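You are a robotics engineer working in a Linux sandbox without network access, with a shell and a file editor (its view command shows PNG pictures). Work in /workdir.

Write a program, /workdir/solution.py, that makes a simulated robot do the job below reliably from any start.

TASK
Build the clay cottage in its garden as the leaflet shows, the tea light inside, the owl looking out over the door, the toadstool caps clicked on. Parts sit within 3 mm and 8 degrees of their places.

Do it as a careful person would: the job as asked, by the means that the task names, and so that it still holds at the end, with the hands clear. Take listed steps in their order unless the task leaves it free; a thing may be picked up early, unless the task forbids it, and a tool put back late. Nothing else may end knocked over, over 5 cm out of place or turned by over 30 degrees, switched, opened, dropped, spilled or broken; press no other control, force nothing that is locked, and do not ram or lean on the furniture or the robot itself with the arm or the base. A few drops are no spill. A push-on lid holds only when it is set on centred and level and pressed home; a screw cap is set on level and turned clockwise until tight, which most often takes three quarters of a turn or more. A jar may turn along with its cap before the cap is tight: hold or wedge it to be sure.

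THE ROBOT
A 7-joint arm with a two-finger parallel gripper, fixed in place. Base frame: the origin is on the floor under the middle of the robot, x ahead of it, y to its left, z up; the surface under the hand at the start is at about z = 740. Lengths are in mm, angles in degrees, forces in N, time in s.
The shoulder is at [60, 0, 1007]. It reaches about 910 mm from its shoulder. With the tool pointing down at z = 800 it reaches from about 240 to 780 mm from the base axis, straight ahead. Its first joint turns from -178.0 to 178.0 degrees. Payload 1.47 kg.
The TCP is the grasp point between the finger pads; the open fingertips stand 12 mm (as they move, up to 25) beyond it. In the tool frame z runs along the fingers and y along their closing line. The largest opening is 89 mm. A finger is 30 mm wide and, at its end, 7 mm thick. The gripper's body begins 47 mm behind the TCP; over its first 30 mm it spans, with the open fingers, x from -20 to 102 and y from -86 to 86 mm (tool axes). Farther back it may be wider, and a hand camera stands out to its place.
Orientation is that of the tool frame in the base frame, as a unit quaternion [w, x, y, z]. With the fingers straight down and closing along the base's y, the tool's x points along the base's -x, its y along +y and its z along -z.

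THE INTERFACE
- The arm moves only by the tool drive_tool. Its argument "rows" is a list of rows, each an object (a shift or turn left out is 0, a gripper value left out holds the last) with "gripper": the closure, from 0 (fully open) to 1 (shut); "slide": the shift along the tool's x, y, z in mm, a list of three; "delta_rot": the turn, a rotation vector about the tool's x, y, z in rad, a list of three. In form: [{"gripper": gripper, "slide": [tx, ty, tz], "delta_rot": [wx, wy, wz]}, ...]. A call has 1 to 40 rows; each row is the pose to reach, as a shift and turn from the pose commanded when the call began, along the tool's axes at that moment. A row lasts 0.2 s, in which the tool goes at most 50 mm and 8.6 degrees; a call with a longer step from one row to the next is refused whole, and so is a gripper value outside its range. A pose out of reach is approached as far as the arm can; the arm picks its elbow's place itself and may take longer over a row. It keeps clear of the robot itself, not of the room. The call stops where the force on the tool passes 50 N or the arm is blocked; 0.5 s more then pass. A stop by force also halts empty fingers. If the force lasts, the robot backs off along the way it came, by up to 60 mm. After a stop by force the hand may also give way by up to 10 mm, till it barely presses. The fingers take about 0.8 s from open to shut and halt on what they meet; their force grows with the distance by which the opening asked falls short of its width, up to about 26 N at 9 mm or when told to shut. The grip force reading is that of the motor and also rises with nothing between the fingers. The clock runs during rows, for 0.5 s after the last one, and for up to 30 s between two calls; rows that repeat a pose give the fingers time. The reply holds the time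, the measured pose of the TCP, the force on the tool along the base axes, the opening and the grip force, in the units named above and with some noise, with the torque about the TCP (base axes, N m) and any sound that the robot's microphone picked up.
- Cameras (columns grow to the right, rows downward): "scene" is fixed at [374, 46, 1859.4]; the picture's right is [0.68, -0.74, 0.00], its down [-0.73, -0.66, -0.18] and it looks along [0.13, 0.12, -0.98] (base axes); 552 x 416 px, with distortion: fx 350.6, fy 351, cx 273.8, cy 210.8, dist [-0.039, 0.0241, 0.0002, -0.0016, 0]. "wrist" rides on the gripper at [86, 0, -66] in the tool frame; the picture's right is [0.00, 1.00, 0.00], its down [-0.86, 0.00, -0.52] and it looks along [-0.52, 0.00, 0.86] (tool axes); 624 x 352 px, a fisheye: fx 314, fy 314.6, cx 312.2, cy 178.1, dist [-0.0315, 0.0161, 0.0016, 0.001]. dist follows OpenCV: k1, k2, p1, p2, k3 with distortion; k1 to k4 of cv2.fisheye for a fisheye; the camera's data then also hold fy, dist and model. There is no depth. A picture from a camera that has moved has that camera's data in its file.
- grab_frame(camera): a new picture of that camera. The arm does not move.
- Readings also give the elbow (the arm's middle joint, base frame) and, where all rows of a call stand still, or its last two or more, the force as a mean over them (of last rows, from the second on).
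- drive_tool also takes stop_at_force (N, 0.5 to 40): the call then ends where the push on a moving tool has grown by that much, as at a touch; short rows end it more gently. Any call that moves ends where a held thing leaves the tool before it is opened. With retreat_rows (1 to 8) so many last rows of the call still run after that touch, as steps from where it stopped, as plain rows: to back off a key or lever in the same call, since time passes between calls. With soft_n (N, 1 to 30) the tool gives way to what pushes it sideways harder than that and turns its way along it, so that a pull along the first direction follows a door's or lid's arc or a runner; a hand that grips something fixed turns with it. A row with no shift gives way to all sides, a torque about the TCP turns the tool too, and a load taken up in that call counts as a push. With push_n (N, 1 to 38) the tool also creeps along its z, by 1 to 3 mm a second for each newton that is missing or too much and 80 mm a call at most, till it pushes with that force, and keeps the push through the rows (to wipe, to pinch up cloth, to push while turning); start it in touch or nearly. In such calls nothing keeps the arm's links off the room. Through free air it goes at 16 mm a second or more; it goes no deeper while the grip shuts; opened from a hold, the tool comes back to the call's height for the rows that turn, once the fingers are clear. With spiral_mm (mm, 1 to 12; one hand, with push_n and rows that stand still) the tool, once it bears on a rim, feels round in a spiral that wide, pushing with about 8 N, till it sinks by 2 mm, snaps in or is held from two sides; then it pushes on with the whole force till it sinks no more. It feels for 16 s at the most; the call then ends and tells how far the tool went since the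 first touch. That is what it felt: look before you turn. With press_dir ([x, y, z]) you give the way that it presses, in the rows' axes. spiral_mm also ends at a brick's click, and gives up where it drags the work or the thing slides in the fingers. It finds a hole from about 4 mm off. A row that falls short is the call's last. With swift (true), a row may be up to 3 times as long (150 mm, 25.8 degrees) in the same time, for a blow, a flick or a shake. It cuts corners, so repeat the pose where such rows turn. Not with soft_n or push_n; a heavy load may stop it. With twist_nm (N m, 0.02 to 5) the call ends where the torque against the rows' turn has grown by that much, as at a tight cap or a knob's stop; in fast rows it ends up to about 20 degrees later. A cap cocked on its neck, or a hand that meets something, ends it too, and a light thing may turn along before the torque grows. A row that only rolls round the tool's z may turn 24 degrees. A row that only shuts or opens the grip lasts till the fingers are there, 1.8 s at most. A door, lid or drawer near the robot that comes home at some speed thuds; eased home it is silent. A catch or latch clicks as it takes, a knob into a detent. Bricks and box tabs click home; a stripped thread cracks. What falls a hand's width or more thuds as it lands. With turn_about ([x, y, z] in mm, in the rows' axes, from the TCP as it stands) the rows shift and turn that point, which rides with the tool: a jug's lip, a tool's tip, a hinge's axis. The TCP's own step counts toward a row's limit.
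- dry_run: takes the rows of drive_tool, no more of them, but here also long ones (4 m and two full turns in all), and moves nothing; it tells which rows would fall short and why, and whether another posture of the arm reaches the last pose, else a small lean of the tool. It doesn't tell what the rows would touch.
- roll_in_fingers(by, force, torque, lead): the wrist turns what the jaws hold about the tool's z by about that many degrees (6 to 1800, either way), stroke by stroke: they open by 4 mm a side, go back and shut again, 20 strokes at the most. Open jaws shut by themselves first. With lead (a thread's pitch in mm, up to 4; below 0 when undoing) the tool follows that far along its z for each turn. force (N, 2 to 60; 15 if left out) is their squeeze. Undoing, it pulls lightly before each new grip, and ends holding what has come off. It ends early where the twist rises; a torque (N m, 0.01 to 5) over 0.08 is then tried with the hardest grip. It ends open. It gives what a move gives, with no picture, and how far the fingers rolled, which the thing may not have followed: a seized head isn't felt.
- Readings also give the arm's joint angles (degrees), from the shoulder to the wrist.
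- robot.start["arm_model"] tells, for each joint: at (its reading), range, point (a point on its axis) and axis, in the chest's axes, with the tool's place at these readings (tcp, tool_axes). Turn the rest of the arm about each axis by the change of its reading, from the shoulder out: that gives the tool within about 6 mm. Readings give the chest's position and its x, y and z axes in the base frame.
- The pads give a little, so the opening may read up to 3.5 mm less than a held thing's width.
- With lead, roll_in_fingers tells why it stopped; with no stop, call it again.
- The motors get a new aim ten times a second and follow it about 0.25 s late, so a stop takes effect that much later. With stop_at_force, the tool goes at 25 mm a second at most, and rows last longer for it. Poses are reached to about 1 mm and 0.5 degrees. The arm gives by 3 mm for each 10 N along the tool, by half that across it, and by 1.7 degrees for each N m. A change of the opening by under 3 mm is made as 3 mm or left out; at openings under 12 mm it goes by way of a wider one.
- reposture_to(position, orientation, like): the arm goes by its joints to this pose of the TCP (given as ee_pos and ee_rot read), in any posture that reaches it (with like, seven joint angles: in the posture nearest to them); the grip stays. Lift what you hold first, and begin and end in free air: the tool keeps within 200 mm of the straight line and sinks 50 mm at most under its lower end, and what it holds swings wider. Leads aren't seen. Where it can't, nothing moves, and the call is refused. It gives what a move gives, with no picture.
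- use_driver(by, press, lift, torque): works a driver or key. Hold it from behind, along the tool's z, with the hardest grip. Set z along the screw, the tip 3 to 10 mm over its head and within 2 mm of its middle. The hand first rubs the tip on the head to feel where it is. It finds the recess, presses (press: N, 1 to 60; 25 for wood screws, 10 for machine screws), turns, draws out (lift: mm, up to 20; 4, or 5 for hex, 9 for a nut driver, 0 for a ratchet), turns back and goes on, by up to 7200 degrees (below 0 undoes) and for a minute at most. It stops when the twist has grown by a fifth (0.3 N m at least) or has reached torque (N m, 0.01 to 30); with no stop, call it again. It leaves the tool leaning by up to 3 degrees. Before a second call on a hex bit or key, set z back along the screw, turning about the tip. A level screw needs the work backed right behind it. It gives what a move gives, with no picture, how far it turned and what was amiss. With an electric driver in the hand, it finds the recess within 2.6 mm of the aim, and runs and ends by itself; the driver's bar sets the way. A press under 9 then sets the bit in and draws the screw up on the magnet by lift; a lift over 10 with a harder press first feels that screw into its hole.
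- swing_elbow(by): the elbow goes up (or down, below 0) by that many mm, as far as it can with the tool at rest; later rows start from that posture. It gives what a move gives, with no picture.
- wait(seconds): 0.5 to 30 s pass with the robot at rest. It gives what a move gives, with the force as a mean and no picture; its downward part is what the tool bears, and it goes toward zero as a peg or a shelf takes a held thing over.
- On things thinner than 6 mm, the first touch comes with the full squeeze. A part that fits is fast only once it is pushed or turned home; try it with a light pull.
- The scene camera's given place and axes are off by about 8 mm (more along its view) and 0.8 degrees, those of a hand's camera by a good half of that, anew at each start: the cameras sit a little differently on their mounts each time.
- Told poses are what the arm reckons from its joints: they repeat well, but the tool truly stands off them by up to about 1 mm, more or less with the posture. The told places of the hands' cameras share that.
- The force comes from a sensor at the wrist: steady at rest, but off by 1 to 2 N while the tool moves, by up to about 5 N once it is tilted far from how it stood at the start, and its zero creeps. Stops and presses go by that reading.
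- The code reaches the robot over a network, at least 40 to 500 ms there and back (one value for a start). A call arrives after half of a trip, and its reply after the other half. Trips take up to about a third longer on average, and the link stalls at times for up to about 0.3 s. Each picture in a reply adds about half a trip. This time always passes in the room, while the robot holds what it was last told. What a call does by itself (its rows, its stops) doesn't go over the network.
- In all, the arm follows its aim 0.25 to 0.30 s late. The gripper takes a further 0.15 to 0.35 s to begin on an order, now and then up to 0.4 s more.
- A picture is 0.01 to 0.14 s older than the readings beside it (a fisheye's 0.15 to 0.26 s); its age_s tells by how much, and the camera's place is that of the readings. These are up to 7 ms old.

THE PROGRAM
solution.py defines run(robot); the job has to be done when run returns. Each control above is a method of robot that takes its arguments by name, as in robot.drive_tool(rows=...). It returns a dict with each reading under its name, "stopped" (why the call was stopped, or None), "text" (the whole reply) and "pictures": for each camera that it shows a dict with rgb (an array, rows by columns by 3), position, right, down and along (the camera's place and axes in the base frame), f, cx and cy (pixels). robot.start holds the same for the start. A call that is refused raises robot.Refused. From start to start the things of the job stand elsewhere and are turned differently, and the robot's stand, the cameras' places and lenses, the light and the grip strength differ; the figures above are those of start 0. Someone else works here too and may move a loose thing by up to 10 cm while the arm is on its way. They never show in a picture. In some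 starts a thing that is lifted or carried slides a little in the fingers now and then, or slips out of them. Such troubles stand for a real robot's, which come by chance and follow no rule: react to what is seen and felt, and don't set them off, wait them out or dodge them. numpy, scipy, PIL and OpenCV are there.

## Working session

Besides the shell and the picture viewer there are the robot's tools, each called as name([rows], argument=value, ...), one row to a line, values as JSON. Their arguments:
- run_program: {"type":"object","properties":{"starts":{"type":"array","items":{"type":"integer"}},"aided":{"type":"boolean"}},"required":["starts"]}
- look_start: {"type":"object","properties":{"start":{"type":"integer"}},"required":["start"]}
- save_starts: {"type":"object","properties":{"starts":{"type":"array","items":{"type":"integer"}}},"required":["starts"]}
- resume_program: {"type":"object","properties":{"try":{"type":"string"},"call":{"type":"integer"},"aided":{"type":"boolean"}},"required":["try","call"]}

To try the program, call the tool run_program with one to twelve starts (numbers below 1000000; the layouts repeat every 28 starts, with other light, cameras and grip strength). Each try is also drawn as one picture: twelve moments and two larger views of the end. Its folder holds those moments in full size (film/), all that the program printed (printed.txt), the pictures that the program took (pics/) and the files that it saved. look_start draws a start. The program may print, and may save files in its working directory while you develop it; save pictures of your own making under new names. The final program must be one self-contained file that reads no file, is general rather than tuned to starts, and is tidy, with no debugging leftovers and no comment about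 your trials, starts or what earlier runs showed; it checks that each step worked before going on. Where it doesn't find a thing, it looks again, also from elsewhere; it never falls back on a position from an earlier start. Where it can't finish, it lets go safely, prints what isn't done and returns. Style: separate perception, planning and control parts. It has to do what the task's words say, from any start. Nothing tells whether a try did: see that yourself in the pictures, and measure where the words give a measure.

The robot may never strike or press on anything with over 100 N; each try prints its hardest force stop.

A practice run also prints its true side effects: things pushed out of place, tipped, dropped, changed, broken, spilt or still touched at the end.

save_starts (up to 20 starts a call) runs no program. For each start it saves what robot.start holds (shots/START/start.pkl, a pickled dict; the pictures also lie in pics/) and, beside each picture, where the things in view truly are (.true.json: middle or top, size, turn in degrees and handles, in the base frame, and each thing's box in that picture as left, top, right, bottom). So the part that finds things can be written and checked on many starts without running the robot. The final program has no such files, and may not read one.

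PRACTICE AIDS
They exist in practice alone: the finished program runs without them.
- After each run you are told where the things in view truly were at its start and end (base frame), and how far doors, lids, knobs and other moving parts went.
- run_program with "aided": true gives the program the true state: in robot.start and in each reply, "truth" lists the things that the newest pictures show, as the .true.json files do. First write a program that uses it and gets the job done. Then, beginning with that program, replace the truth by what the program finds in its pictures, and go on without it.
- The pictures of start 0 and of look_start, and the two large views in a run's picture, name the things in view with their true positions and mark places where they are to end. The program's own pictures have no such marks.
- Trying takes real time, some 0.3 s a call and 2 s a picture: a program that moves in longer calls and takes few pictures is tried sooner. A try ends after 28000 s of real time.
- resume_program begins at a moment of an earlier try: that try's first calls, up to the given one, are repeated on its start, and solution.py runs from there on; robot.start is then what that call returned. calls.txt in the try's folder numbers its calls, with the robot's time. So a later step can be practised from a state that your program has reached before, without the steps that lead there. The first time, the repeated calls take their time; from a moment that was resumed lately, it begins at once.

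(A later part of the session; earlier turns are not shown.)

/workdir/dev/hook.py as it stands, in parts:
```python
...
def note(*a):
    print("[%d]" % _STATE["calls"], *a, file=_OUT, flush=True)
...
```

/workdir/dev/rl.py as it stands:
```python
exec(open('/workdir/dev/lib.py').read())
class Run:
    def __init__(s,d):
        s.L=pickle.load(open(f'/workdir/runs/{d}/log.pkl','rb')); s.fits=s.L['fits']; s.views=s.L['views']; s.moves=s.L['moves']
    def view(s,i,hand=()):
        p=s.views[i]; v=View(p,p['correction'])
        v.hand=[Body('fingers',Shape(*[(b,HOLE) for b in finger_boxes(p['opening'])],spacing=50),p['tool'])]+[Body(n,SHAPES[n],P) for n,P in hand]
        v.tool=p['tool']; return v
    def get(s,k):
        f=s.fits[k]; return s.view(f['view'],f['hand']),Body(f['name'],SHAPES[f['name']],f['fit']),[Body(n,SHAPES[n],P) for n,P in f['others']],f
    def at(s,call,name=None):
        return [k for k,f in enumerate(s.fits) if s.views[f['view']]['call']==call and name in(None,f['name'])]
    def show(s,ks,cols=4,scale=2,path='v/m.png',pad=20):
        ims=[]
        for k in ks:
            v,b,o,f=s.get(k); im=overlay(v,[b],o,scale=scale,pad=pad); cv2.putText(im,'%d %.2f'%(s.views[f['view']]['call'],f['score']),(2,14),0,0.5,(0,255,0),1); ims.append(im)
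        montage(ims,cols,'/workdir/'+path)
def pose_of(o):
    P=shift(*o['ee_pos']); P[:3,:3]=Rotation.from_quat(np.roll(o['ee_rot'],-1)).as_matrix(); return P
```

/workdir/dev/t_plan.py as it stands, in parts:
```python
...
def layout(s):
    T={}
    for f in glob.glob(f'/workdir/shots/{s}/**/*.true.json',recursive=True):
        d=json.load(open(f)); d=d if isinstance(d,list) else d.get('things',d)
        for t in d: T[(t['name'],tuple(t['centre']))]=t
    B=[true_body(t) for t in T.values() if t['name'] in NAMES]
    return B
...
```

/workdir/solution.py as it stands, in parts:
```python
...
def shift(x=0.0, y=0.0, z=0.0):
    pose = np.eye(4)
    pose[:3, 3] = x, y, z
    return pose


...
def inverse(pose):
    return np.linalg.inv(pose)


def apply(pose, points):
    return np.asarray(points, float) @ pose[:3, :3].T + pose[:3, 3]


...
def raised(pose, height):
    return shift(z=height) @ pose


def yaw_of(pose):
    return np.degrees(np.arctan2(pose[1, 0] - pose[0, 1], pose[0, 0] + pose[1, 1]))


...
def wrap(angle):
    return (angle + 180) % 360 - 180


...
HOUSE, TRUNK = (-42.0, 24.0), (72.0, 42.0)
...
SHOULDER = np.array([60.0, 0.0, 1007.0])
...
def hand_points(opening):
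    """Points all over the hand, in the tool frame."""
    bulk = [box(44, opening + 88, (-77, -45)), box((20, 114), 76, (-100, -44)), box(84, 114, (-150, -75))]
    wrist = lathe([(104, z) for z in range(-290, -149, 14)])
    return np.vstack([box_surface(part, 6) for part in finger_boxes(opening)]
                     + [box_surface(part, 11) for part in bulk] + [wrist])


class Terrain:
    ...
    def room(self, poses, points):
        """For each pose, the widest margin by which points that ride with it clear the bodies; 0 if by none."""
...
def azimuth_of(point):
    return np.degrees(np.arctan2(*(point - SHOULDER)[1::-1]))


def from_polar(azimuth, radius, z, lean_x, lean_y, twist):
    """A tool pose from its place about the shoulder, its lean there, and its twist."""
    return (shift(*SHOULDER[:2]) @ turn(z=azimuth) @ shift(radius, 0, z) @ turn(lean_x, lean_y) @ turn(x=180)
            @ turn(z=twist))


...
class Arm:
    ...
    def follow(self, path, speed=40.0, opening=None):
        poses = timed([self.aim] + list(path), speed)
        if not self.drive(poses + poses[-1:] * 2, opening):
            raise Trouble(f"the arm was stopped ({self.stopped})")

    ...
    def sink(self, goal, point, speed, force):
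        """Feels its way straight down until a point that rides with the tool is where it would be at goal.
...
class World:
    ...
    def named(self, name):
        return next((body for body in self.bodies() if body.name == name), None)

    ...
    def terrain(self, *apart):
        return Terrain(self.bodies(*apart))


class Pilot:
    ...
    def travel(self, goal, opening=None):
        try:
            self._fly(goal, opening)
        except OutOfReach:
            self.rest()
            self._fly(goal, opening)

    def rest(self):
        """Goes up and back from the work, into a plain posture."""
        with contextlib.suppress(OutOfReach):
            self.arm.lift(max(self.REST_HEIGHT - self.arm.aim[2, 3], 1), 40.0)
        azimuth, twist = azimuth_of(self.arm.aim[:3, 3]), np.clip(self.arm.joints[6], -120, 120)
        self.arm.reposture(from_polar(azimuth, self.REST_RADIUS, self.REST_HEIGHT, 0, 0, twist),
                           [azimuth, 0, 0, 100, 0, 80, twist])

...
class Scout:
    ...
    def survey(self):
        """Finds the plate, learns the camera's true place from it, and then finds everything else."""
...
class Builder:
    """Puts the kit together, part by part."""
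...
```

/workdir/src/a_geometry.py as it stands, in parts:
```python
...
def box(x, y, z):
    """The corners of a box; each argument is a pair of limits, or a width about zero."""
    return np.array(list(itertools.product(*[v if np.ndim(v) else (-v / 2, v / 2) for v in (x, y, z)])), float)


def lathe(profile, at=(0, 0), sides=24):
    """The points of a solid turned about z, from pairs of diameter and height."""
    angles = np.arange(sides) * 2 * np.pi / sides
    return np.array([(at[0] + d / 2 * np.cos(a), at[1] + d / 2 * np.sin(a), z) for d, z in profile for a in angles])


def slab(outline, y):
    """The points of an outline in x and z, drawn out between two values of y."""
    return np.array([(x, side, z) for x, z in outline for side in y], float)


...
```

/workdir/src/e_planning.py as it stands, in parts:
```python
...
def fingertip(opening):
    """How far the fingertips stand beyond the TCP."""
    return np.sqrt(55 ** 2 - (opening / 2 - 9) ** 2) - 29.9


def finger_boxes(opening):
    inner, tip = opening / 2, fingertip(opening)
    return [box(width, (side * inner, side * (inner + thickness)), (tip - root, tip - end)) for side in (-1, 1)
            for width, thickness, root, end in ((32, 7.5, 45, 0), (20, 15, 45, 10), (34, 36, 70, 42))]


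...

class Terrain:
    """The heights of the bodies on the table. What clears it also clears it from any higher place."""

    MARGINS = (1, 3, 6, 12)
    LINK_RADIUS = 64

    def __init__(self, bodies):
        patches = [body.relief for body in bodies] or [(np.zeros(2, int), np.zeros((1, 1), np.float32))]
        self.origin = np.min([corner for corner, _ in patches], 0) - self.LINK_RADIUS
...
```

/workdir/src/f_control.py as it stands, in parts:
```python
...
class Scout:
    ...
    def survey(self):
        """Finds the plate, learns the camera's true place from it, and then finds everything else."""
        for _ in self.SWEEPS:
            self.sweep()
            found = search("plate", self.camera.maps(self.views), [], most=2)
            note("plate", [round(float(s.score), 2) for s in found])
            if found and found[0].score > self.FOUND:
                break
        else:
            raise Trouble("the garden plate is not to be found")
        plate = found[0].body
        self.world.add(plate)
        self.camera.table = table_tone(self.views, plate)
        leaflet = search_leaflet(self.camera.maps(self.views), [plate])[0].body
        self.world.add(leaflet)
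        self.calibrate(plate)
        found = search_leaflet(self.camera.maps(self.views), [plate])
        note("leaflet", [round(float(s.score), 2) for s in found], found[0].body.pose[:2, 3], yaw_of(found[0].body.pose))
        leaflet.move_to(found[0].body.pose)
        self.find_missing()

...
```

run_program(starts=[7], aided=true)

```text
start 7: the program ran to its end; ended at 530 s after 155 calls; force stops 0; side effects: pressed on long bench with the arm or base; picture: runs/012_start7/film.png
truly, at the start (base frame, mm): garden plate middle [478.0, 277.0, 780.0], turned -153.0 degrees; electric tea light middle [397.0, 61.0, 758.0], turned -124.0 degrees; cottage door middle [199.0, 263.0, 773.0], turned -38.0 degrees; doorway gable middle [295.0, 388.0, 802.0], turned -38.0 degrees; cottage side wall middle [230.0, 304.0, 782.0], turned -38.0 degrees; window gable middle [327.0, 430.0, 802.0], turned -38.0 degrees; cottage side wall middle [262.0, 345.0, 782.0], turned -38.0 degrees; cottage roof middle [714.0, 171.0, 783.0], turned -65.0 degrees; chimney middle [782.0, -99.0, 759.0], turned -14.0 degrees; chimney pot middle [333.0, 95.0, 748.0], turned 43.0 degrees; little owl middle [654.0, -139.0, 759.0], turned 100.0 degrees; large fir tier middle [94.0, 452.0, 750.0], turned -165.0 degrees; medium fir tier middle [334.0, 674.0, 750.0], turned 83.0 degrees; small fir tier middle [425.0, 547.0, 757.0], turned 76.0 degrees; picket fence middle [514.0, -23.0, 759.0], turned -52.0 degrees; picket fence middle [583.0, 50.0, 759.0], turned 71.0 degrees
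truly, at the end (base frame, mm): garden plate middle [479.0, 278.0, 780.0], turned -153.0 degrees; electric tea light middle [397.0, 61.0, 758.0], turned -124.0 degrees; cottage door middle [194.0, 276.0, 773.0], turned -38.0 degrees; doorway gable middle [296.0, 397.0, 802.0], turned -38.0 degrees; cottage side wall middle [229.0, 314.0, 782.0], turned -38.0 degrees; window gable middle [328.0, 438.0, 802.0], turned -38.0 degrees; cottage side wall middle [263.0, 354.0, 782.0], turned -38.0 degrees; cottage roof middle [714.0, 171.0, 783.0], turned -65.0 degrees; chimney middle [782.0, -99.0, 759.0], turned -14.0 degrees; chimney pot middle [333.0, 95.0, 748.0], turned 43.0 degrees; little owl middle [654.0, -139.0, 759.0], turned 100.0 degrees; large fir tier middle [94.0, 452.0, 750.0], turned -165.0 degrees; medium fir tier middle [334.0, 674.0, 750.0], turned 83.0 degrees; small fir tier middle [425.0, 547.0, 757.0], turned 76.0 degrees; picket fence middle [514.0, -23.0, 759.0], turned -52.0 degrees; picket fence middle [583.0, 50.0, 759.0], turned 71.0 degrees
probe(R, np.array(p, float), 12, hi)
           ~~~~~^^^^^^^^^^^^^^^^^^^^^^^^^^^^^^^
  File "solution.py", line 1763, in probe
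    arm.follow([raised(shift(z=arm.aim[2, 3] - base[2, 3]) @ base, 0), raised(base, hi)], 20.0)
    ~~~~~~~~~~^^^^^^^^^^^^^^^^^^^^^^^^^^^^^^^^^^^^^^^^^^^^^^^^^^^^^^^^^^^^^^^^^^^^^^^^^^^^^^^^^
  File "solution.py", line 1208, in follow
    if not self.drive(poses + poses[-1:] * 2, opening):
           ~~~~~~~~~~^^^^^^^^^^^^^^^^^^^^^^^^^^^^^^^^^
  File "solution.py", line 1203, in drive
    raise OutOfReach("the arm fell short")
<run_path>.OutOfReach: the arm fell short
```

```bash
cd /workdir && grep -n "probe\|axes" runs/012_start7/notes.txt | cut -c1-200; cat > /tmp/q.py <<'E'
exec(open('/workdir/dev/rl.py').read())
R=Run('012_start7')
for c,n,k,o in R.moves:
    if c>27 and c<38 or c>148: print(c,n,o['ee_pos'],o['joint angles'],o['force'],o['elbow'],o.get('out of reach, approached as far as the arm can'))
E
python3 /tmp/q.py
```

```text
15:[33] axes [ 0.    0.48  0.88  0.   -0.88  0.48  1.    0.   -0.  ] [1.1, 24.8, 30.8, 144.7, 0.8, -76.4, -12.6] 63.9
16:[36] probe 0 64 (0, 0, -40) True [-34.18   1.9  -38.6 ]
17:[39] probe 0 64 (0, 0, -52) True [-37.09   2.13 -49.72]
18:[42] probe 0 64 (0, 0, -65) True [-39.51   2.5  -64.36]
19:[45] probe 0 64 (0, 0, -78) True [-27.67   3.01 -77.06]
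20:[48] probe 0 64 (0, 0, -90) True [-54.67  -0.7  -89.06]
21:[51] probe 0 64 (0, 0, -105) True [ -54.47   -0.42 -104.89]
22:[54] probe 0 64 (0, 0, -120) True [ -53.16    0.16 -120.17]
23:[57] probe 0 64 (0, 0, -140) True [ -39.32    3.53 -141.85]
24:[60] probe 0 64 (0, 0, -160) True [ -37.38   -0.98 -160.56]
25:[63] probe 0 64 (0, 0, -185) True [ -44.69   -1.46 -185.11]
26:[66] probe 0 64 (0, 20, -40) True [-19.97  21.12 -39.82]
27:[69] probe 0 64 (0, 20, -52) True [-34.59  21.65 -51.53]
28:[72] probe 0 64 (0, 20, -65) True [-21.5   19.82 -64.65]
29:[75] probe 0 64 (0, 20, -78) True [-24.06  20.12 -78.22]
30:[78] probe 0 64 (0, 20, -90) True [-26.1   20.78 -89.9 ]
31:[81] probe 0 64 (0, 20, -105) True [ -29.07   20.54 -104.96]
32:[84] probe 0 64 (0, 20, -120) True [ -31.24   23.52 -120.61]
33:[87] probe 0 64 (0, 20, -140) True [ -31.2    20.06 -139.96]
34:[90] probe 0 64 (0, 20, -160) True [ -33.3    19.94 -160.09]
35:[93] probe 0 64 (0, 20, -185) True [ -41.29   20.79 -185.7 ]
36:[96] probe 0 64 (0, 35, -40) True [-19.96  36.95 -40.97]
37:[99] probe 0 64 (0, 35, -52) True [-26.26  37.17 -52.12]
38:[102] probe 0 64 (0, 35, -65) True [-36.14  30.43 -62.51]
39:[105] probe 0 64 (0, 35, -78) True [-23.7   34.05 -77.36]
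40:[108] probe 0 64 (0, 35, -90) True [-24.5   34.34 -89.78]
41:[111] probe 0 64 (0, 35, -105) True [ -25.1    34.39 -104.46]
42:[114] probe 0 64 (0, 35, -120) True [ -26.97   36.94 -120.29]
43:[117] probe 0 64 (0, 35, -140) True [ -26.9    35.95 -140.19]
44:[120] probe 0 64 (0, 35, -160) True [ -27.44   36.32 -161.11]
45:[123] probe 0 64 (0, 35, -185) True [ -39.     34.92 -185.35]
46:[126] probe 0 64 (0, 50, -40) False [-19.02  51.81 -40.38]
47:[129] probe 0 64 (0, 50, -52) True [-23.09  51.57 -52.79]
48:[132] probe 0 64 (0, 50, -65) True [-25.42  52.31 -65.89]
49:[135] probe 0 64 (0, 50, -78) True [-38.65  49.9  -79.31]
50:[138] probe 0 64 (0, 50, -90) True [-38.56  50.76 -89.01]
51:[141] probe 0 64 (0, 50, -105) True [ -34.41   45.8  -108.53]
52:[144] probe 0 64 (0, 50, -120) True [ -20.19   51.16 -122.28]
53:[147] probe 0 64 (0, 50, -140) True [ -21.29   50.84 -142.66]
54:[150] probe 0 64 (0, 50, -160) True [ -18.77   50.37 -162.36]
55:[153] probe 0 64 (0, 50, -185) True [ -29.48   50.05 -185.56]
56:[154] axes [ 0.48 -0.    0.88 -0.88 -0.    0.48  0.   -1.   -0.  ] [-36.2, 97.8, 95.8, 144.1, 1.7, -78.5, -9.5] 63.9
62:    t, q = probe(R, np.array(p, float), 12, hi)
64:  File "solution.py", line 1763, in probe
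28 drive_tool [477.0, 242.4, 913.4] [31.8, 5.6, -1.6, 119.5, 0.1, 54.8, 126.5] [-0.1, -0.1, 0.1] [130.0, 41.0, 1293.0] None
30 drive_tool [476.5, 242.6, 1110.1] [31.0, 1.3, -0.7, 92.0, -0.1, 86.6, 126.6] [0.3, -0.1, 0.2] [110.9, 30.0, 1299.0] None
31 reposture_to [405.5, 200.5, 1109.2] [30.7, -14.7, -0.5, 108.8, -0.2, 85.9, 120.2] [-0.1, 0.1, 0.1] [40.1, -11.9, 1304.1] None
32 drive_tool [550.3, 270.5, 1109.6] [-3.1, 5.8, 33.3, 145.7, 1.4, -60.5, -3.9] [2.9, -3.4, 2.6] [135.2, 25.1, 1294.1] None
33 drive_tool [549.7, 270.8, 1020.5] [1.1, 24.8, 30.8, 144.7, 0.8, -76.4, -12.6] [3.1, -3.6, 2.9] [223.0, 30.0, 1253.9] None
34 drive_tool [468.4, 225.4, 884.8] [-35.0, 85.0, 57.1, 154.0, -27.0, -93.0, -71.6] [3.0, -3.6, 2.7] [326.1, -133.0, 1004.1] None
35 drive_tool [465.8, 226.2, 854.5] [-37.7, 93.9, 53.4, 151.2, -35.3, -89.8, -76.5] [2.9, -3.6, 2.7] [314.9, -143.9, 956.0] None
36 drive_tool [466.7, 225.1, 884.5] [-38.8, 90.5, 58.4, 154.7, -29.8, -90.2, -77.1] [2.8, -3.6, 2.7] [316.2, -148.9, 976.9] None
37 drive_tool [477.4, 231.6, 885.4] [-38.1, 90.3, 60.0, 152.9, -27.7, -88.8, -76.8] [2.9, -3.8, 2.7] [319.0, -144.9, 979.0] None
149 drive_tool [549.4, 329.5, 842.3] [-22.9, 104.0, 66.5, 126.1, -28.3, -79.2, -78.8] [2.8, -3.4, 2.1] [335.9, -63.8, 916.0] None
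150 drive_tool [548.8, 327.3, 885.3] [-23.5, 99.5, 71.6, 130.6, -21.2, -80.8, -82.1] [3.0, -3.3, 2.1] [342.0, -69.1, 942.0] None
151 drive_tool [570.0, 339.7, 885.5] [-21.3, 99.1, 73.0, 125.7, -19.3, -78.1, -81.4] [2.8, -3.4, 2.4] [344.7, -58.1, 944.9] None
152 drive_tool [570.5, 340.0, 851.6] [-20.9, 102.8, 69.2, 122.5, -25.1, -77.0, -79.2] [2.8, -3.5, 2.3] [341.1, -54.0, 924.1] None
153 drive_tool [570.4, 339.6, 884.8] [-21.2, 98.7, 72.6, 125.6, -19.3, -78.0, -80.7] [2.9, -3.4, 2.4] [346.0, -57.0, 947.0] None
154 drive_tool [550.0, 270.6, 1019.6] [-36.2, 97.8, 95.8, 144.1, 1.7, -78.5, -9.5] [3.0, -3.4, 2.2] [325.8, -129.9, 972.0] None
155 drive_tool [420.9, 198.1, 1009.2] [-17.0, 18.8, 47.0, 171.9, -0.7, -95.0, 76.6] [3.1, -3.4, 2.3] [194.2, -1.0, 1273.0] row 10 (row 10: joint 6 at its end (1 is at the shoulder); short by 5.0 mm and 0.0 degrees)
```

View /workdir/runs/012_start7/film.png

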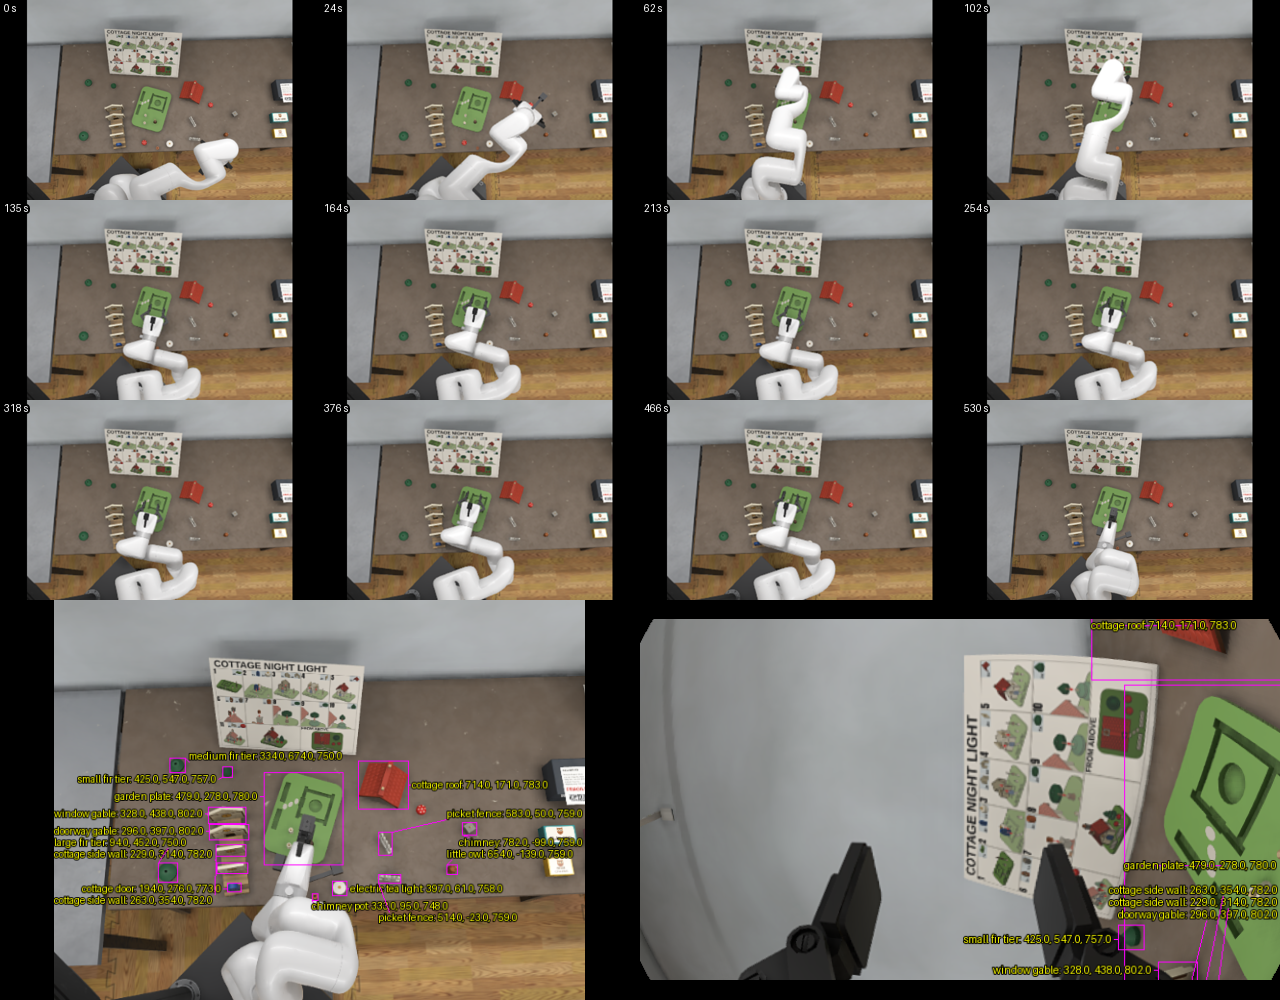

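```bash
cd /workdir && cat > dev/probe.py <<'E'

def _run(robot):
    B = Builder(robot); arm = B.arm
    B.scout.survey()
    plate = B.world.named("plate"); tip = apply(plate.pose, (*TRUNK, 80))
    az = azimuth_of(tip); T = B.world.terrain(plate)
    def at(R, p):
        base = R.copy(); base[:3, 3] = tip - R[:3, :3] @ np.array(p, float); return base
    def probe(R, p, lo, hi):
        base = at(R, p)
        arm.follow([shift(z=arm.aim[2, 3] - base[2, 3]) @ base, raised(base, hi)], 20.0)
        t = arm.sink(raised(base, lo), np.zeros(3), 1.5, 3.5)
        q = apply(inverse(arm.pose), tip)
        arm.follow([raised(base, hi)], 20.0)
        return t, q
    B.pilot.rest()
    for side in (0, 10, -10, 20, -20, 30, -30):
        ok = [T.room([raised(at(from_polar(az + side, 0, 0, 0, -90, tw), (0, 0, z)), 40)], hand_points(64))[0] for tw in (0, 90) for z in (15, -60, -165)]
        note(side, ok)
        if min(ok) >= 6: break
    else:
        return
    for twist, opening, pts, hi in (
            (0, 37, [(0, y, z) for y in (0, 25, 42) for z in (-30, -52, -70, -85, -100, -115, -135, -165)], 52),
            (90, 64, [(x, 0, z) for x in (0, -14) for z in (15, 5, -5, -15, -25, -35, -45, -55, -65, -78, -90, -105, -120, -140)], 90),
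            (90, 37, [(0, 0, z) for z in (15, 5, -5, -12, -19, -26, -33, -40, -50, -60, -70, -80)], 80),
            (90, 13, [(0, 0, z) for z in (15, 5, -5, -12, -19, -26, -33, -40, -50, -60, -70, -80)], 70),
            (45, 13, [(0, 0, z) for z in (-50, -65, -78, -90, -105, -120, -140, -160)], 70)):
        R = raised(at(from_polar(az + side, 0, 0, 0, -90, twist), (0, 0, -40)), 170)
        if twist == 0: B.pilot.travel(R, opening)
        else: arm.follow([raised(arm.aim, R[2, 3] - arm.aim[2, 3]), R], 30.0, opening)
        note("axes", R[:3, :3].ravel(), arm.joints, arm.opening)
        for p in pts:
            t, q = probe(R, p, 12, hi)
            note("probe", twist, opening, p, t, q, arm.joints[1:6])
E
cat src/*.py dev/hook.py dev/probe.py > solution.py; python3 - <<'E'
exec(open('/workdir/dev/t_plan.py').read().split("if __name__")[0])
for s in range(28):
    p=[b for b in layout(s) if b.name=='plate'][0]; t=apply(p.pose,(*TRUNK,80)); print(s,round(np.hypot(*(t-SHOULDER)[:2])),round(np.hypot(*(p.middle-SHOULDER)[:2])),round(wrap(yaw_of(p.pose)-azimuth_of(p.middle))),end=' | ')
E
```

```text
0 625 546 -11 | 1 544 496 -89 | 2 506 466 -96 | 3 515 596 163 | 4 685 625 16 | 5 578 525 -84 | 6 597 553 -93 | 7 426 501 173 | 8 662 664 64 | 9 545 494 -86 | 10 472 521 99 | 11 590 586 -122 | 12 575 589 73 | 13 581 517 -73 | 14 442 454 -134 | 15 587 533 -83 | 16 488 421 -70 | 17 582 517 -72 | 18 686 609 -5 | 19 386 460 124 | 20 341 410 180 | 21 649 567 -21 | 22 534 616 141 | 23 308 389 161 | 24 646 610 -98 | 25 653 570 -25 | 26 525 466 18 | 27 586 634 -158 | 
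```

run_program(starts=[6], aided=true)

```text
start 6: the program ran to its end; ended at 102 s after 33 calls; force stops 0; side effects: ct chimney is still touched; picture: runs/013_start6/film.png
truly, at the start (base frame, mm): garden plate middle [468.0, 374.0, 780.0], turned -50.0 degrees; electric tea light middle [638.0, 125.0, 758.0], turned 119.0 degrees; cottage door middle [227.0, 414.0, 773.0], turned -36.0 degrees; doorway gable middle [321.0, 541.0, 802.0], turned -36.0 degrees; cottage side wall middle [258.0, 456.0, 782.0], turned -36.0 degrees; window gable middle [351.0, 583.0, 802.0], turned -36.0 degrees; cottage side wall middle [288.0, 498.0, 782.0], turned -36.0 degrees; cottage roof middle [761.0, 307.0, 783.0], turned -59.0 degrees; chimney middle [430.0, 198.0, 759.0], turned -46.0 degrees; chimney pot middle [864.0, 192.0, 748.0], turned 14.0 degrees; little owl middle [794.0, 37.0, 759.0], turned -42.0 degrees; large fir tier middle [319.0, 774.0, 750.0], turned -61.0 degrees; medium fir tier middle [245.0, 660.0, 750.0], turned 81.0 degrees; small fir tier middle [139.0, 526.0, 757.0], turned -125.0 degrees; picket fence middle [580.0, 205.0, 759.0], turned -51.0 degrees; picket fence middle [627.0, 22.0, 759.0], turned 91.0 degrees
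truly, at the end (base frame, mm): garden plate middle [468.0, 374.0, 780.0], turned -50.0 degrees; electric tea light middle [638.0, 125.0, 758.0], turned 119.0 degrees; cottage door middle [227.0, 414.0, 773.0], turned -36.0 degrees; doorway gable middle [321.0, 541.0, 802.0], turned -36.0 degrees; cottage side wall middle [258.0, 456.0, 782.0], turned -36.0 degrees; window gable middle [351.0, 583.0, 802.0], turned -36.0 degrees; cottage side wall middle [288.0, 498.0, 782.0], turned -36.0 degrees; cottage roof middle [761.0, 307.0, 783.0], turned -59.0 degrees; chimney middle [433.0, 201.0, 761.0], turned -49.0 degrees; chimney pot middle [864.0, 192.0, 748.0], turned 14.0 degrees; little owl middle [794.0, 37.0, 759.0], turned -42.0 degrees; large fir tier middle [319.0, 774.0, 750.0], turned -61.0 degrees; medium fir tier middle [245.0, 660.0, 750.0], turned 81.0 degrees; small fir tier middle [139.0, 526.0, 757.0], turned -125.0 degrees; picket fence middle [580.0, 205.0, 759.0], turned -51.0 degrees; picket fence middle [627.0, 22.0, 759.0], turned 91.0 degrees
ot))
    ~~~~^^^^^^^^^^^^^
  File "solution.py", line 1787, in _run
    t, q = probe(R, p, 12, hi)
           ~~~~~^^^^^^^^^^^^^^
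  File "solution.py", line 1764, in probe
    arm.follow([shift(z=arm.aim[2, 3] - base[2, 3]) @ base, raised(base, hi)], 20.0)
    ~~~~~~~~~~^^^^^^^^^^^^^^^^^^^^^^^^^^^^^^^^^^^^^^^^^^^^^^^^^^^^^^^^^^^^^^^^^^^^^^
  File "solution.py", line 1209, in follow
    raise Trouble(f"the arm was stopped ({self.stopped})")
<run_path>.Trouble: the arm was stopped (stopped in row 11: the arm was blocked (forearm on something outside); the commanded pose is now the measured one)
```

```bash
cd /workdir && cat runs/013_start6/notes.txt | head -20 | cut -c1-200; sed -i "s/012_start7/013_start6/; s/c>27 and c<38 or c>148/c>27/" /tmp/q.py; python3 /tmp/q.py
```

```text
[13] plate [0.88]
[28] calibration [ 2.61 -1.3   0.75 -0.1   0.07  0.14] [468.66 373.55 740.  ] -50.36127782076281
[28] leaflet [0.87, 0.15, 0.04] [700.07 503.5 ] -48.02656225039148
[28] rack [0.44, 0.18]
[28] roof [0.78] [761.79 307.04]
[28] large tier [0.86, 0.39, 0.37, 0.36, 0.28, 0.0] [320.92 774.27]
[28] medium tier [0.8, 0.44, 0.4, 0.39, 0.31, 0.28] [245.91 659.76]
[28] small tier [0.77, 0.46, 0.42, 0.41, 0.38, 0.22] [140.22 526.84]
[28] tea light [0.72, 0.28, 0.24, 0.2, 0.15, 0.06] [639.17 124.79]
[28] fence [0.67, 0.61, 0.3, 0.21, 0.14, 0.09] [580.91 204.29]
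[28] cap [0.75, 0.75] [774.96 -42.38]
[28] owl [0.63, 0.29, 0.18, 0.14, 0.14, 0.13] [795.78  36.96]
[28] chimney pot [0.77, 0.3, 0.19, 0.0, 0.0, 0.0] [864.79 191.44]
[28] chimney [0.59, 0.32, 0.27, 0.23, 0.23, 0.22] [430.93 198.25]
[28] door [0.49] [226.55 413.57]
[28] side wall [0.32, 0.27, 0.26, 0.24, 0.17, 0.14] [577.87 204.11]
[28] doorway gable [0.38, 0.25, 0.22, 0.18, 0.17, 0.14] [352.92 581.87]
[28] window gable [0.39, 0.25, 0.23, 0.19, 0.14] [353.79 581.18]
[30] 0 [np.int64(12), np.int64(12), np.int64(12), np.int64(12), np.int64(12), np.int64(12)]
[32] axes [ 0.    0.58  0.82  0.   -0.82  0.58  1.    0.   -0.  ] [15.3, 37.6, 23.9, 127.2, -0.7, -72.2, -14.1] 36.6
29 drive_tool [468.3, 339.4, 1110.0] [63.7, 13.0, -28.7, 79.0, 6.2, 89.4, 123.0] [0.3, 0.1, -0.2] [131.9, 88.0, 1282.0] None
30 reposture_to [368.0, 255.3, 1110.2] [38.0, -14.7, 1.6, 108.8, 0.1, 85.8, 120.0] [0.5, 0.1, 0.2] [40.2, -14.1, 1303.9] None
31 drive_tool [579.7, 367.4, 1109.6] [11.6, 18.1, 27.3, 129.4, 2.9, -56.0, -9.8] [-0.8, -0.3, -1.8] [188.0, 50.9, 1271.1] None
32 drive_tool [578.9, 368.2, 989.9] [15.3, 37.6, 23.9, 127.2, -0.7, -72.2, -14.1] [-0.9, -0.1, -1.8] [264.0, 77.9, 1210.0] None
33 drive_tool [570.8, 366.4, 890.2] [17.5, 56.2, 21.3, 120.0, -6.2, -83.9, -16.8] [-0.8, -0.4, -2.0] [313.1, 99.0, 1129.1] None
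```

```bash
cd /workdir && sed -i 's/0, -90, tw/0, -58, tw/g; s/(15, -60, -165)/(15, -60, -125)/' dev/probe.py && python3 - <<'E'
p='/workdir/dev/probe.py'; s=open(p).read()
i=s.index("    for twist, opening, pts, hi in ("); j=s.index("        R = raised(")
s=s[:i]+'''    for twist, opening, pts, hi in (
            (0, 37, [(-25, y, z) for y in (0, 25, 42) for z in (-30, -52, -70, -85, -100, -115, -130)], 25),
            (90, 64, [(x, 58, z) for x in (0, -14) for z in (-15, -25, -35, -45, -55, -65, -78, -90, -105, -120)], 40),
            (90, 37, [(0, 40, z) for z in (5, -5, -12, -19, -26, -33, -40, -50, -60, -70, -80, -95, -110)], 40),
            (90, 13, [(0, 30, z) for z in (5, -5, -12, -19, -26, -33, -40, -50, -60, -70, -80)], 40),
            (45, 13, [(-25, 25, z) for z in (-50, -65, -78, -90, -105, -120)], 35)):
'''+s[j:]
s=s.replace("probe(R, p, 12, hi)","probe(R, p, -22 if p[2] > -95 else -8, hi)")
open(p,'w').write(s)
p='/workdir/src/f_control.py'; s=open(p).read()
s=s.replace('''            if found and found[0].score > self.FOUND:
                rack = found[0].body''','''            if found and found[0].score > 0.3:
                rack = found[0].body''')
open(p,'w').write(s)
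E
cat src/*.py dev/hook.py dev/probe.py > solution.py
```

```text
(no output)
```

run_program(starts=[6], aided=true)

```text
start 6: the program ran to its end; ended at 149 s after 53 calls; force stops 1, the hardest at 50 N; side effects: ct plate is still touched; picture: runs/014_start6/film.png
truly, at the start (base frame, mm): garden plate middle [468.0, 374.0, 780.0], turned -50.0 degrees; electric tea light middle [638.0, 125.0, 758.0], turned 119.0 degrees; cottage door middle [227.0, 414.0, 773.0], turned -36.0 degrees; doorway gable middle [321.0, 541.0, 802.0], turned -36.0 degrees; cottage side wall middle [258.0, 456.0, 782.0], turned -36.0 degrees; window gable middle [351.0, 583.0, 802.0], turned -36.0 degrees; cottage side wall middle [288.0, 498.0, 782.0], turned -36.0 degrees; cottage roof middle [761.0, 307.0, 783.0], turned -59.0 degrees; chimney middle [430.0, 198.0, 759.0], turned -46.0 degrees; chimney pot middle [864.0, 192.0, 748.0], turned 14.0 degrees; little owl middle [794.0, 37.0, 759.0], turned -42.0 degrees; large fir tier middle [319.0, 774.0, 750.0], turned -61.0 degrees; medium fir tier middle [245.0, 660.0, 750.0], turned 81.0 degrees; small fir tier middle [139.0, 526.0, 757.0], turned -125.0 degrees; picket fence middle [580.0, 205.0, 759.0], turned -51.0 degrees; picket fence middle [627.0, 22.0, 759.0], turned 91.0 degrees
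truly, at the end (base frame, mm): garden plate middle [493.0, 390.0, 780.0], turned -42.0 degrees; electric tea light middle [638.0, 125.0, 758.0], turned 119.0 degrees; doorway gable middle [321.0, 541.0, 802.0], turned -36.0 degrees; cottage side wall middle [258.0, 456.0, 782.0], turned -36.0 degrees; window gable middle [351.0, 583.0, 802.0], turned -36.0 degrees; cottage side wall middle [288.0, 498.0, 782.0], turned -36.0 degrees; cottage roof middle [761.0, 307.0, 783.0], turned -59.0 degrees; chimney middle [430.0, 198.0, 759.0], turned -46.0 degrees; chimney pot middle [864.0, 192.0, 748.0], turned 14.0 degrees; little owl middle [794.0, 37.0, 759.0], turned -42.0 degrees; large fir tier middle [319.0, 774.0, 750.0], turned -61.0 degrees; medium fir tier middle [245.0, 660.0, 750.0], turned 81.0 degrees; small fir tier middle [139.0, 526.0, 757.0], turned -125.0 degrees; picket fence middle [580.0, 205.0, 759.0], turned -51.0 degrees; picket fence middle [627.0, 22.0, 759.0], turned 91.0 degrees; toadstool cap middle [774.0, -42.0, 749.0], turned 13.0 degrees
_Spy(robot))
    ~~~~^^^^^^^^^^^^^
  File "solution.py", line 1787, in _run
    t, q = probe(R, p, -22 if p[2] > -95 else -8, hi)
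           ~~~~~^^^^^^^^^^^^^^^^^^^^^^^^^^^^^^^^^^^^^
  File "solution.py", line 1767, in probe
    arm.follow([raised(base, hi)], 20.0)
    ~~~~~~~~~~^^^^^^^^^^^^^^^^^^^^^^^^^^
  File "solution.py", line 1209, in follow
    raise Trouble(f"the arm was stopped ({self.stopped})")
<run_path>.Trouble: the arm was stopped (stopped in row 3: the force on the tool passed its limit at 50 N (the readings are from after the stop); the commanded pose is now the measured one)
```

```bash
cd /workdir && grep "probe\|axes\|Trou" runs/014_start6/notes.txt | cut -c1-90
```

```text
[32] axes [ 0.37  0.71  0.6   0.38 -0.7   0.6   0.85  0.   -0.53] [62.4, 14.1, -24.6, 114.
[35] probe 0 37 (-25, 0, -30) False [ -5.96  -0.64 -41.81] [29.2, -30.3, 115.2, 145.4, 24.
[38] probe 0 37 (-25, 0, -52) True [-20.7    0.05 -55.22] [33.7, -30.0, 110.9, 145.4, 25.1
[41] probe 0 37 (-25, 0, -70) True [-23.81   0.57 -71.47] [37.4, -29.7, 107.1, 145.2, 25.1
[44] probe 0 37 (-25, 0, -85) True [-33.51   0.2  -79.56] [40.4, -29.4, 103.9, 145.2, 25.0
[47] probe 0 37 (-25, 0, -100) True [-52.96   0.57 -82.23] [42.6, -28.8, 100.4, 143.6, 23.
[50] probe 0 37 (-25, 0, -115) True [-54.63  -0.43 -97.21] [46.7, -28.7, 96.8, 144.4, 24.2
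    t, q = probe(R, p, -22 if p[2] > -95 else -8, hi)
  File "solution.py", line 1767, in probe
    raise Trouble(f"the arm was stopped ({self.stopped})")
<run_path>.Trouble: the arm was stopped (stopped in row 3: the force on the tool passed it
```

```bash
cd /workdir && python3 - <<'E'
p='/workdir/dev/probe.py'; s=open(p).read()
i=s.index("    for twist, opening, pts, hi in ("); j=s.index("        R = raised(")
s=s[:i]+'''    for twist, opening, pts, hi in (
            (90, 64, [(0, 58, z) for z in (-15, -25, -35, -45, -55, -65, -78, -90, -105, -120)], 60),
            (90, 37, [(x, 40, z) for x in (0, -12) for z in (5, -5, -12, -19, -26, -33, -40, -50, -60, -70, -80)], 60),
            (90, 13, [(0, 30, z) for z in (5, -5, -12, -19, -26, -33, -40, -50, -60, -70, -80)], 60),
            (45, 13, [(-25, 25, z) for z in (-50, -65, -78, -90, -105, -120)], 60),
            (0, 13, [(-50, y, -100) for y in (8, 12, 16, -8, -12, -16)], 50)):
'''+s[j:]
s=s.replace("if twist == 0: B.pilot","if opening == 64: B.pilot")
open(p,'w').write(s)
E
cat src/*.py dev/hook.py dev/probe.py > solution.py
```

```text
(no output)
```

resume_program(try="014_start6", call=0, aided=true)

```text
refused: call: 1 to 53 in that try
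```

```bash
cd /workdir && grep "probe\|axes\|Trou" runs/015_start6/notes.txt | cut -c1-66
```

```text
grep: runs/015_start6/notes.txt: No such file or directory
```

run_program(starts=[6], aided=true)

```text
start 6: the program ran to its end; ended at 842 s after 232 calls; force stops 0; side effects: none; picture: runs/015_start6/film.png
truly, at the start (base frame, mm): garden plate middle [468.0, 374.0, 780.0], turned -50.0 degrees; electric tea light middle [638.0, 125.0, 758.0], turned 119.0 degrees; cottage door middle [227.0, 414.0, 773.0], turned -36.0 degrees; doorway gable middle [321.0, 541.0, 802.0], turned -36.0 degrees; cottage side wall middle [258.0, 456.0, 782.0], turned -36.0 degrees; window gable middle [351.0, 583.0, 802.0], turned -36.0 degrees; cottage side wall middle [288.0, 498.0, 782.0], turned -36.0 degrees; cottage roof middle [761.0, 307.0, 783.0], turned -59.0 degrees; chimney middle [430.0, 198.0, 759.0], turned -46.0 degrees; chimney pot middle [864.0, 192.0, 748.0], turned 14.0 degrees; little owl middle [794.0, 37.0, 759.0], turned -42.0 degrees; large fir tier middle [319.0, 774.0, 750.0], turned -61.0 degrees; medium fir tier middle [245.0, 660.0, 750.0], turned 81.0 degrees; small fir tier middle [139.0, 526.0, 757.0], turned -125.0 degrees; picket fence middle [580.0, 205.0, 759.0], turned -51.0 degrees; picket fence middle [627.0, 22.0, 759.0], turned 91.0 degrees
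truly, at the end (base frame, mm): garden plate middle [466.0, 373.0, 780.0], turned -51.0 degrees; electric tea light middle [638.0, 125.0, 758.0], turned 119.0 degrees; doorway gable middle [321.0, 541.0, 802.0], turned -36.0 degrees; cottage side wall middle [258.0, 456.0, 782.0], turned -36.0 degrees; window gable middle [351.0, 583.0, 802.0], turned -36.0 degrees; cottage side wall middle [288.0, 498.0, 782.0], turned -36.0 degrees; cottage roof middle [761.0, 307.0, 783.0], turned -59.0 degrees; chimney middle [430.0, 198.0, 759.0], turned -46.0 degrees; chimney pot middle [864.0, 192.0, 748.0], turned 14.0 degrees; little owl middle [794.0, 37.0, 759.0], turned -42.0 degrees; large fir tier middle [319.0, 774.0, 750.0], turned -61.0 degrees; medium fir tier middle [245.0, 660.0, 750.0], turned 81.0 degrees; small fir tier middle [139.0, 526.0, 757.0], turned -125.0 degrees; picket fence middle [580.0, 205.0, 759.0], turned -51.0 degrees; picket fence middle [627.0, 22.0, 759.0], turned 91.0 degrees; toadstool cap middle [774.0, -42.0, 749.0], turned 13.0 degrees
```

```bash
cd /workdir && grep "probe\|axes\|Trou" runs/015_start6/notes.txt | cut -c1-66
```

```text
[32] axes [ 0.71 -0.37  0.6  -0.7  -0.38  0.6   0.   -0.85 -0.53] 
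[36] probe 90 64 (0, 58, -15) True [  0.18  47.98 -21.47] [19.9, -
[40] probe 90 64 (0, 58, -25) True [ -0.23  53.98 -27.63] [21.8, -
[44] probe 90 64 (0, 58, -35) True [  0.42  59.37 -33.77] [23.8, -
[47] probe 90 64 (0, 58, -45) True [ -0.55  65.98 -40.24] [25.7, -
[50] probe 90 64 (0, 58, -55) True [ -0.39  71.66 -46.51] [27.7, -
[53] probe 90 64 (0, 58, -65) True [ -0.16  77.21 -52.88] [29.7, -
[57] probe 90 64 (0, 58, -78) True [ -0.22  59.84 -76.98] [32.1, -
[61] probe 90 64 (0, 58, -90) True [ -0.43  48.35 -96.48] [34.6, -
[65] probe 90 64 (0, 58, -105) False [  -0.06   50.98 -109.47] [37
[69] probe 90 64 (0, 58, -120) False [   0.12   50.77 -123.85] [40
[70] axes [ 0.71 -0.37  0.6  -0.7  -0.38  0.6   0.   -0.85 -0.53] 
[74] probe 90 37 (0, 40, 5) True [ 0.05 32.32 -1.17] [15.8, -16.8,
[78] probe 90 37 (0, 40, -5) True [ -0.04  32.38 -10.89] [17.8, -1
[82] probe 90 37 (0, 40, -12) True [  0.13  33.47 -15.9 ] [19.3, -
[86] probe 90 37 (0, 40, -19) True [  0.1   37.42 -20.08] [20.6, -
[90] probe 90 37 (0, 40, -26) True [ -0.15  41.4  -24.35] [22.0, -
[93] probe 90 37 (0, 40, -33) True [  0.3   45.93 -29.1 ] [23.3, -
[96] probe 90 37 (0, 40, -40) True [ -0.37  51.02 -32.33] [24.7, -
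[99] probe 90 37 (0, 40, -50) True [ -0.23  59.59 -37.88] [26.7, -
[102] probe 90 37 (0, 40, -60) True [  0.08  66.22 -42.76] [28.7, 
[105] probe 90 37 (0, 40, -70) True [  0.    64.05 -55.98] [30.5, 
[108] probe 90 37 (0, 40, -80) True [ -0.52  53.6  -72.13] [32.4, 
[112] probe 90 37 (-12, 40, 5) True [-13.08  27.61  -3.71] [16.2, 
[116] probe 90 37 (-12, 40, -5) True [-12.49  28.36 -12.94] [18.2,
[120] probe 90 37 (-12, 40, -12) True [-11.93  33.01 -16.37] [19.5
[124] probe 90 37 (-12, 40, -19) True [-11.67  34.25 -23.99] [20.8
[128] probe 90 37 (-12, 40, -26) True [-11.71  33.24 -31.25] [22.3
[132] probe 90 37 (-12, 40, -33) True [-12.28  36.63 -34.11] [23.6
[136] probe 90 37 (-12, 40, -40) True [-12.36  34.14 -43.92] [25.0
[140] probe 90 37 (-12, 40, -50) True [-12.07  41.41 -49.16] [27.0
[143] probe 90 37 (-12, 40, -60) True [-12.53  47.76 -55.76] [29.0
[146] probe 90 37 (-12, 40, -70) True [-12.22  48.82 -65.3 ] [30.9
[149] probe 90 37 (-12, 40, -80) True [-11.96  47.93 -75.95] [32.8
[150] axes [ 0.71 -0.37  0.6  -0.7  -0.38  0.6   0.   -0.85 -0.53]
[154] probe 90 13 (0, 30, 5) True [-0.23 20.02 -2.43] [15.9, -16.8
[158] probe 90 13 (0, 30, -5) True [ -0.2   20.27 -11.99] [17.9, -
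[162] probe 90 13 (0, 30, -12) True [  0.12  22.37 -16.43] [19.3, 
[166] probe 90 13 (0, 30, -19) True [  0.01  27.06 -21.25] [20.6, 
[170] probe 90 13 (0, 30, -26) True [ -0.08  31.   -25.88] [22.0, 
[173] probe 90 13 (0, 30, -33) True [ -0.33  35.78 -28.81] [23.3, 
[176] probe 90 13 (0, 30, -40) True [  0.39  43.45 -31.43] [24.8, 
[179] probe 90 13 (0, 30, -50) True [  0.11  53.19 -35.08] [26.8, 
[182] probe 90 13 (0, 30, -60) True [ -0.24  57.79 -43.87] [28.6, 
[185] probe 90 13 (0, 30, -70) True [ -0.04  53.11 -57.07] [30.7, 
[188] probe 90 13 (0, 30, -80) True [ -0.32  50.18 -67.75] [32.5, 
[189] axes [ 0.77  0.24  0.6  -0.23 -0.76  0.6   0.6  -0.6  -0.53]
[193] probe 45 13 (-25, 25, -50) True [-20.3   18.45 -54.94] [27.4
[197] probe 45 13 (-25, 25, -65) True [-22.61  21.39 -67.83] [30.5
[201] probe 45 13 (-25, 25, -78) True [-24.71  22.73 -79.17] [33.1
[205] probe 45 13 (-25, 25, -90) True [-26.15  24.77 -89.28] [35.5
[209] probe 45 13 (-25, 25, -105) True [ -26.93   25.77 -104.56] [
[213] probe 45 13 (-25, 25, -120) True [ -27.35   26.48 -118.77] [
[214] axes [ 0.37  0.71  0.6   0.38 -0.7   0.6   0.85  0.   -0.53]
[217] probe 0 13 (-50, 8, -100) True [-54.73   8.57 -98.21] [40.1,
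[220] probe 0 13 (-50, 12, -100) True [-54.62  11.91 -98.  ] [40.4
[223] probe 0 13 (-50, 16, -100) True [-54.75  16.43 -97.86] [40.5
[226] probe 0 13 (-50, -8, -100) True [-54.67  -7.97 -97.89] [40.9
[229] probe 0 13 (-50, -12, -100) True [-54.21 -11.61 -97.58] [41.
[232] probe 0 13 (-50, -16, -100) True [-54.46 -15.6  -97.98] [41.
```

```bash
cd /workdir && python3 - <<'E'
p='src/e_planning.py'; s=open(p).read()
i=s.index("def finger_boxes"); j=s.index("class Terrain")
s=s[:i]+'''def finger_solids(opening):
    """Each finger is a pad, a rib and two links, given here outwards from the pad's face and back from its tip."""
    knuckle = 54 - 0.14 * opening
    linkage = [(0, 39), (13.5, 39), (28, 53), (knuckle, 60), (knuckle, 73), (knuckle - 10, 95), (0, 95)]
    solids = [box(32, (0, 7.5), (0, 45)), box(20, (0, 13.5), (10, 45)), box(34, (0, 15), (38, 80)),
              slab(linkage, (-10, 10))[:, (1, 0, 2)]]
    return [(solid + (0, opening / 2, -fingertip(opening))) * (1, side, -1) for solid in solids for side in (-1, 1)]


def surface(corners, spacing):
    """Points all over a convex solid."""
    points = [corners]
    for triangle in corners[ConvexHull(corners).simplices]:
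        count = int(2 * np.linalg.norm(np.ptp(triangle, axis=0)) / spacing) + 1
        shares = np.array([(i, j, count - i - j) for i in range(count + 1) for j in range(count + 1 - i)])
        points.append(shares @ triangle / count)
    points = np.vstack(points)
    outermost = points[np.argsort(-np.linalg.norm(points - corners.mean(0), axis=1))]
    return outermost[np.unique(np.floor(outermost / spacing), axis=0, return_index=True)[1]]


@functools.lru_cache
def housing_points():
    """The gripper's body, its camera, its connector, its flange and the wrist."""
    solids = [np.vstack([box(42, 90, (-47, -46)), box(44, 100, (-60, -55)), box(60, 100, (-110, -100))]),
              box((20, 114), 76, (-100, -44)), box((-56, 0), 39, (-138, -80)),
              lathe([(78, -165), (78, -105)]), lathe([(102, -290), (102, -160)])]
    return np.vstack([surface(solid, 10) for solid in solids])


@functools.lru_cache
def hand_points(opening):
    """Points all over the hand, in the tool frame."""
    return np.vstack([surface(solid, 6) for solid in finger_solids(opening)] + [housing_points()])


'''+s[j:]
open(p,'w').write(s)
E
sed -i 's/finger_boxes/finger_solids/' src/f_control.py dev/rl.py && python3 - <<'E'
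exec(open('/workdir/dev/lib.py').read())
t=time.time(); P=hand_points(37); print(P.shape,time.time()-t); t=time.time(); hand_points(38); print(time.time()-t)
im=np.zeros((700,1000,3),np.uint8)
for x,y,z in P:
    cv2.circle(im,(int(250+2*y),int(620+2*z)),1,(255,255,255),-1); cv2.circle(im,(int(700+2*x),int(620+2*z)),1,(255,255,255),-1)
cv2.imwrite('/workdir/v/m.png',im)
E
(python3 dev/t_plan.py "range(0,14)" > /tmp/a.txt 2>&1 & python3 dev/t_plan.py "range(14,28)" > /tmp/b.txt 2>&1; wait); cat /tmp/a.txt /tmp/b.txt
```

```text
(2764, 3) 0.07312369346618652
0.0184171199798584
0 4s roof:11(l16 w79 t0 r758) st16 l16
1 1s 
2 1s 
3 1s 
4 1s press 8; fence:NONE r834 st15 l48
5 1s fence:7(l16 w57 t0 r599) st12 l0; fence:8(l48 w6 t0 r859) st15 l48
6 1s chimney pot:8(l40 w16 t0 r827) st13 l40
7 1s 
8 1s press 8; fence:NONE r758 NOSTAGE
9 1s fence:6(l16 w57 t0 r370) st11 l0
10 1s 
11 1s roof:6(l48 w16 t0 r822) st11 l48
12 1s window gable:8(l48 w9 t0 r791) st13 l48
13 1s 
14 4s 
15 1s fence:7(l16 w57 t0 r502) st12 l0
16 1s 
17 1s 
18 1s 
19 1s 
20 1s 
21 1s 
22 1s window gable:9(l0 w9 t6 r742) NOSTAGE; fence:NONE r529 NOSTAGE
23 1s 
24 1s fence:7(l32 w57 t0 r817) st14 l32
25 1s 
26 1s 
27 1s 
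```

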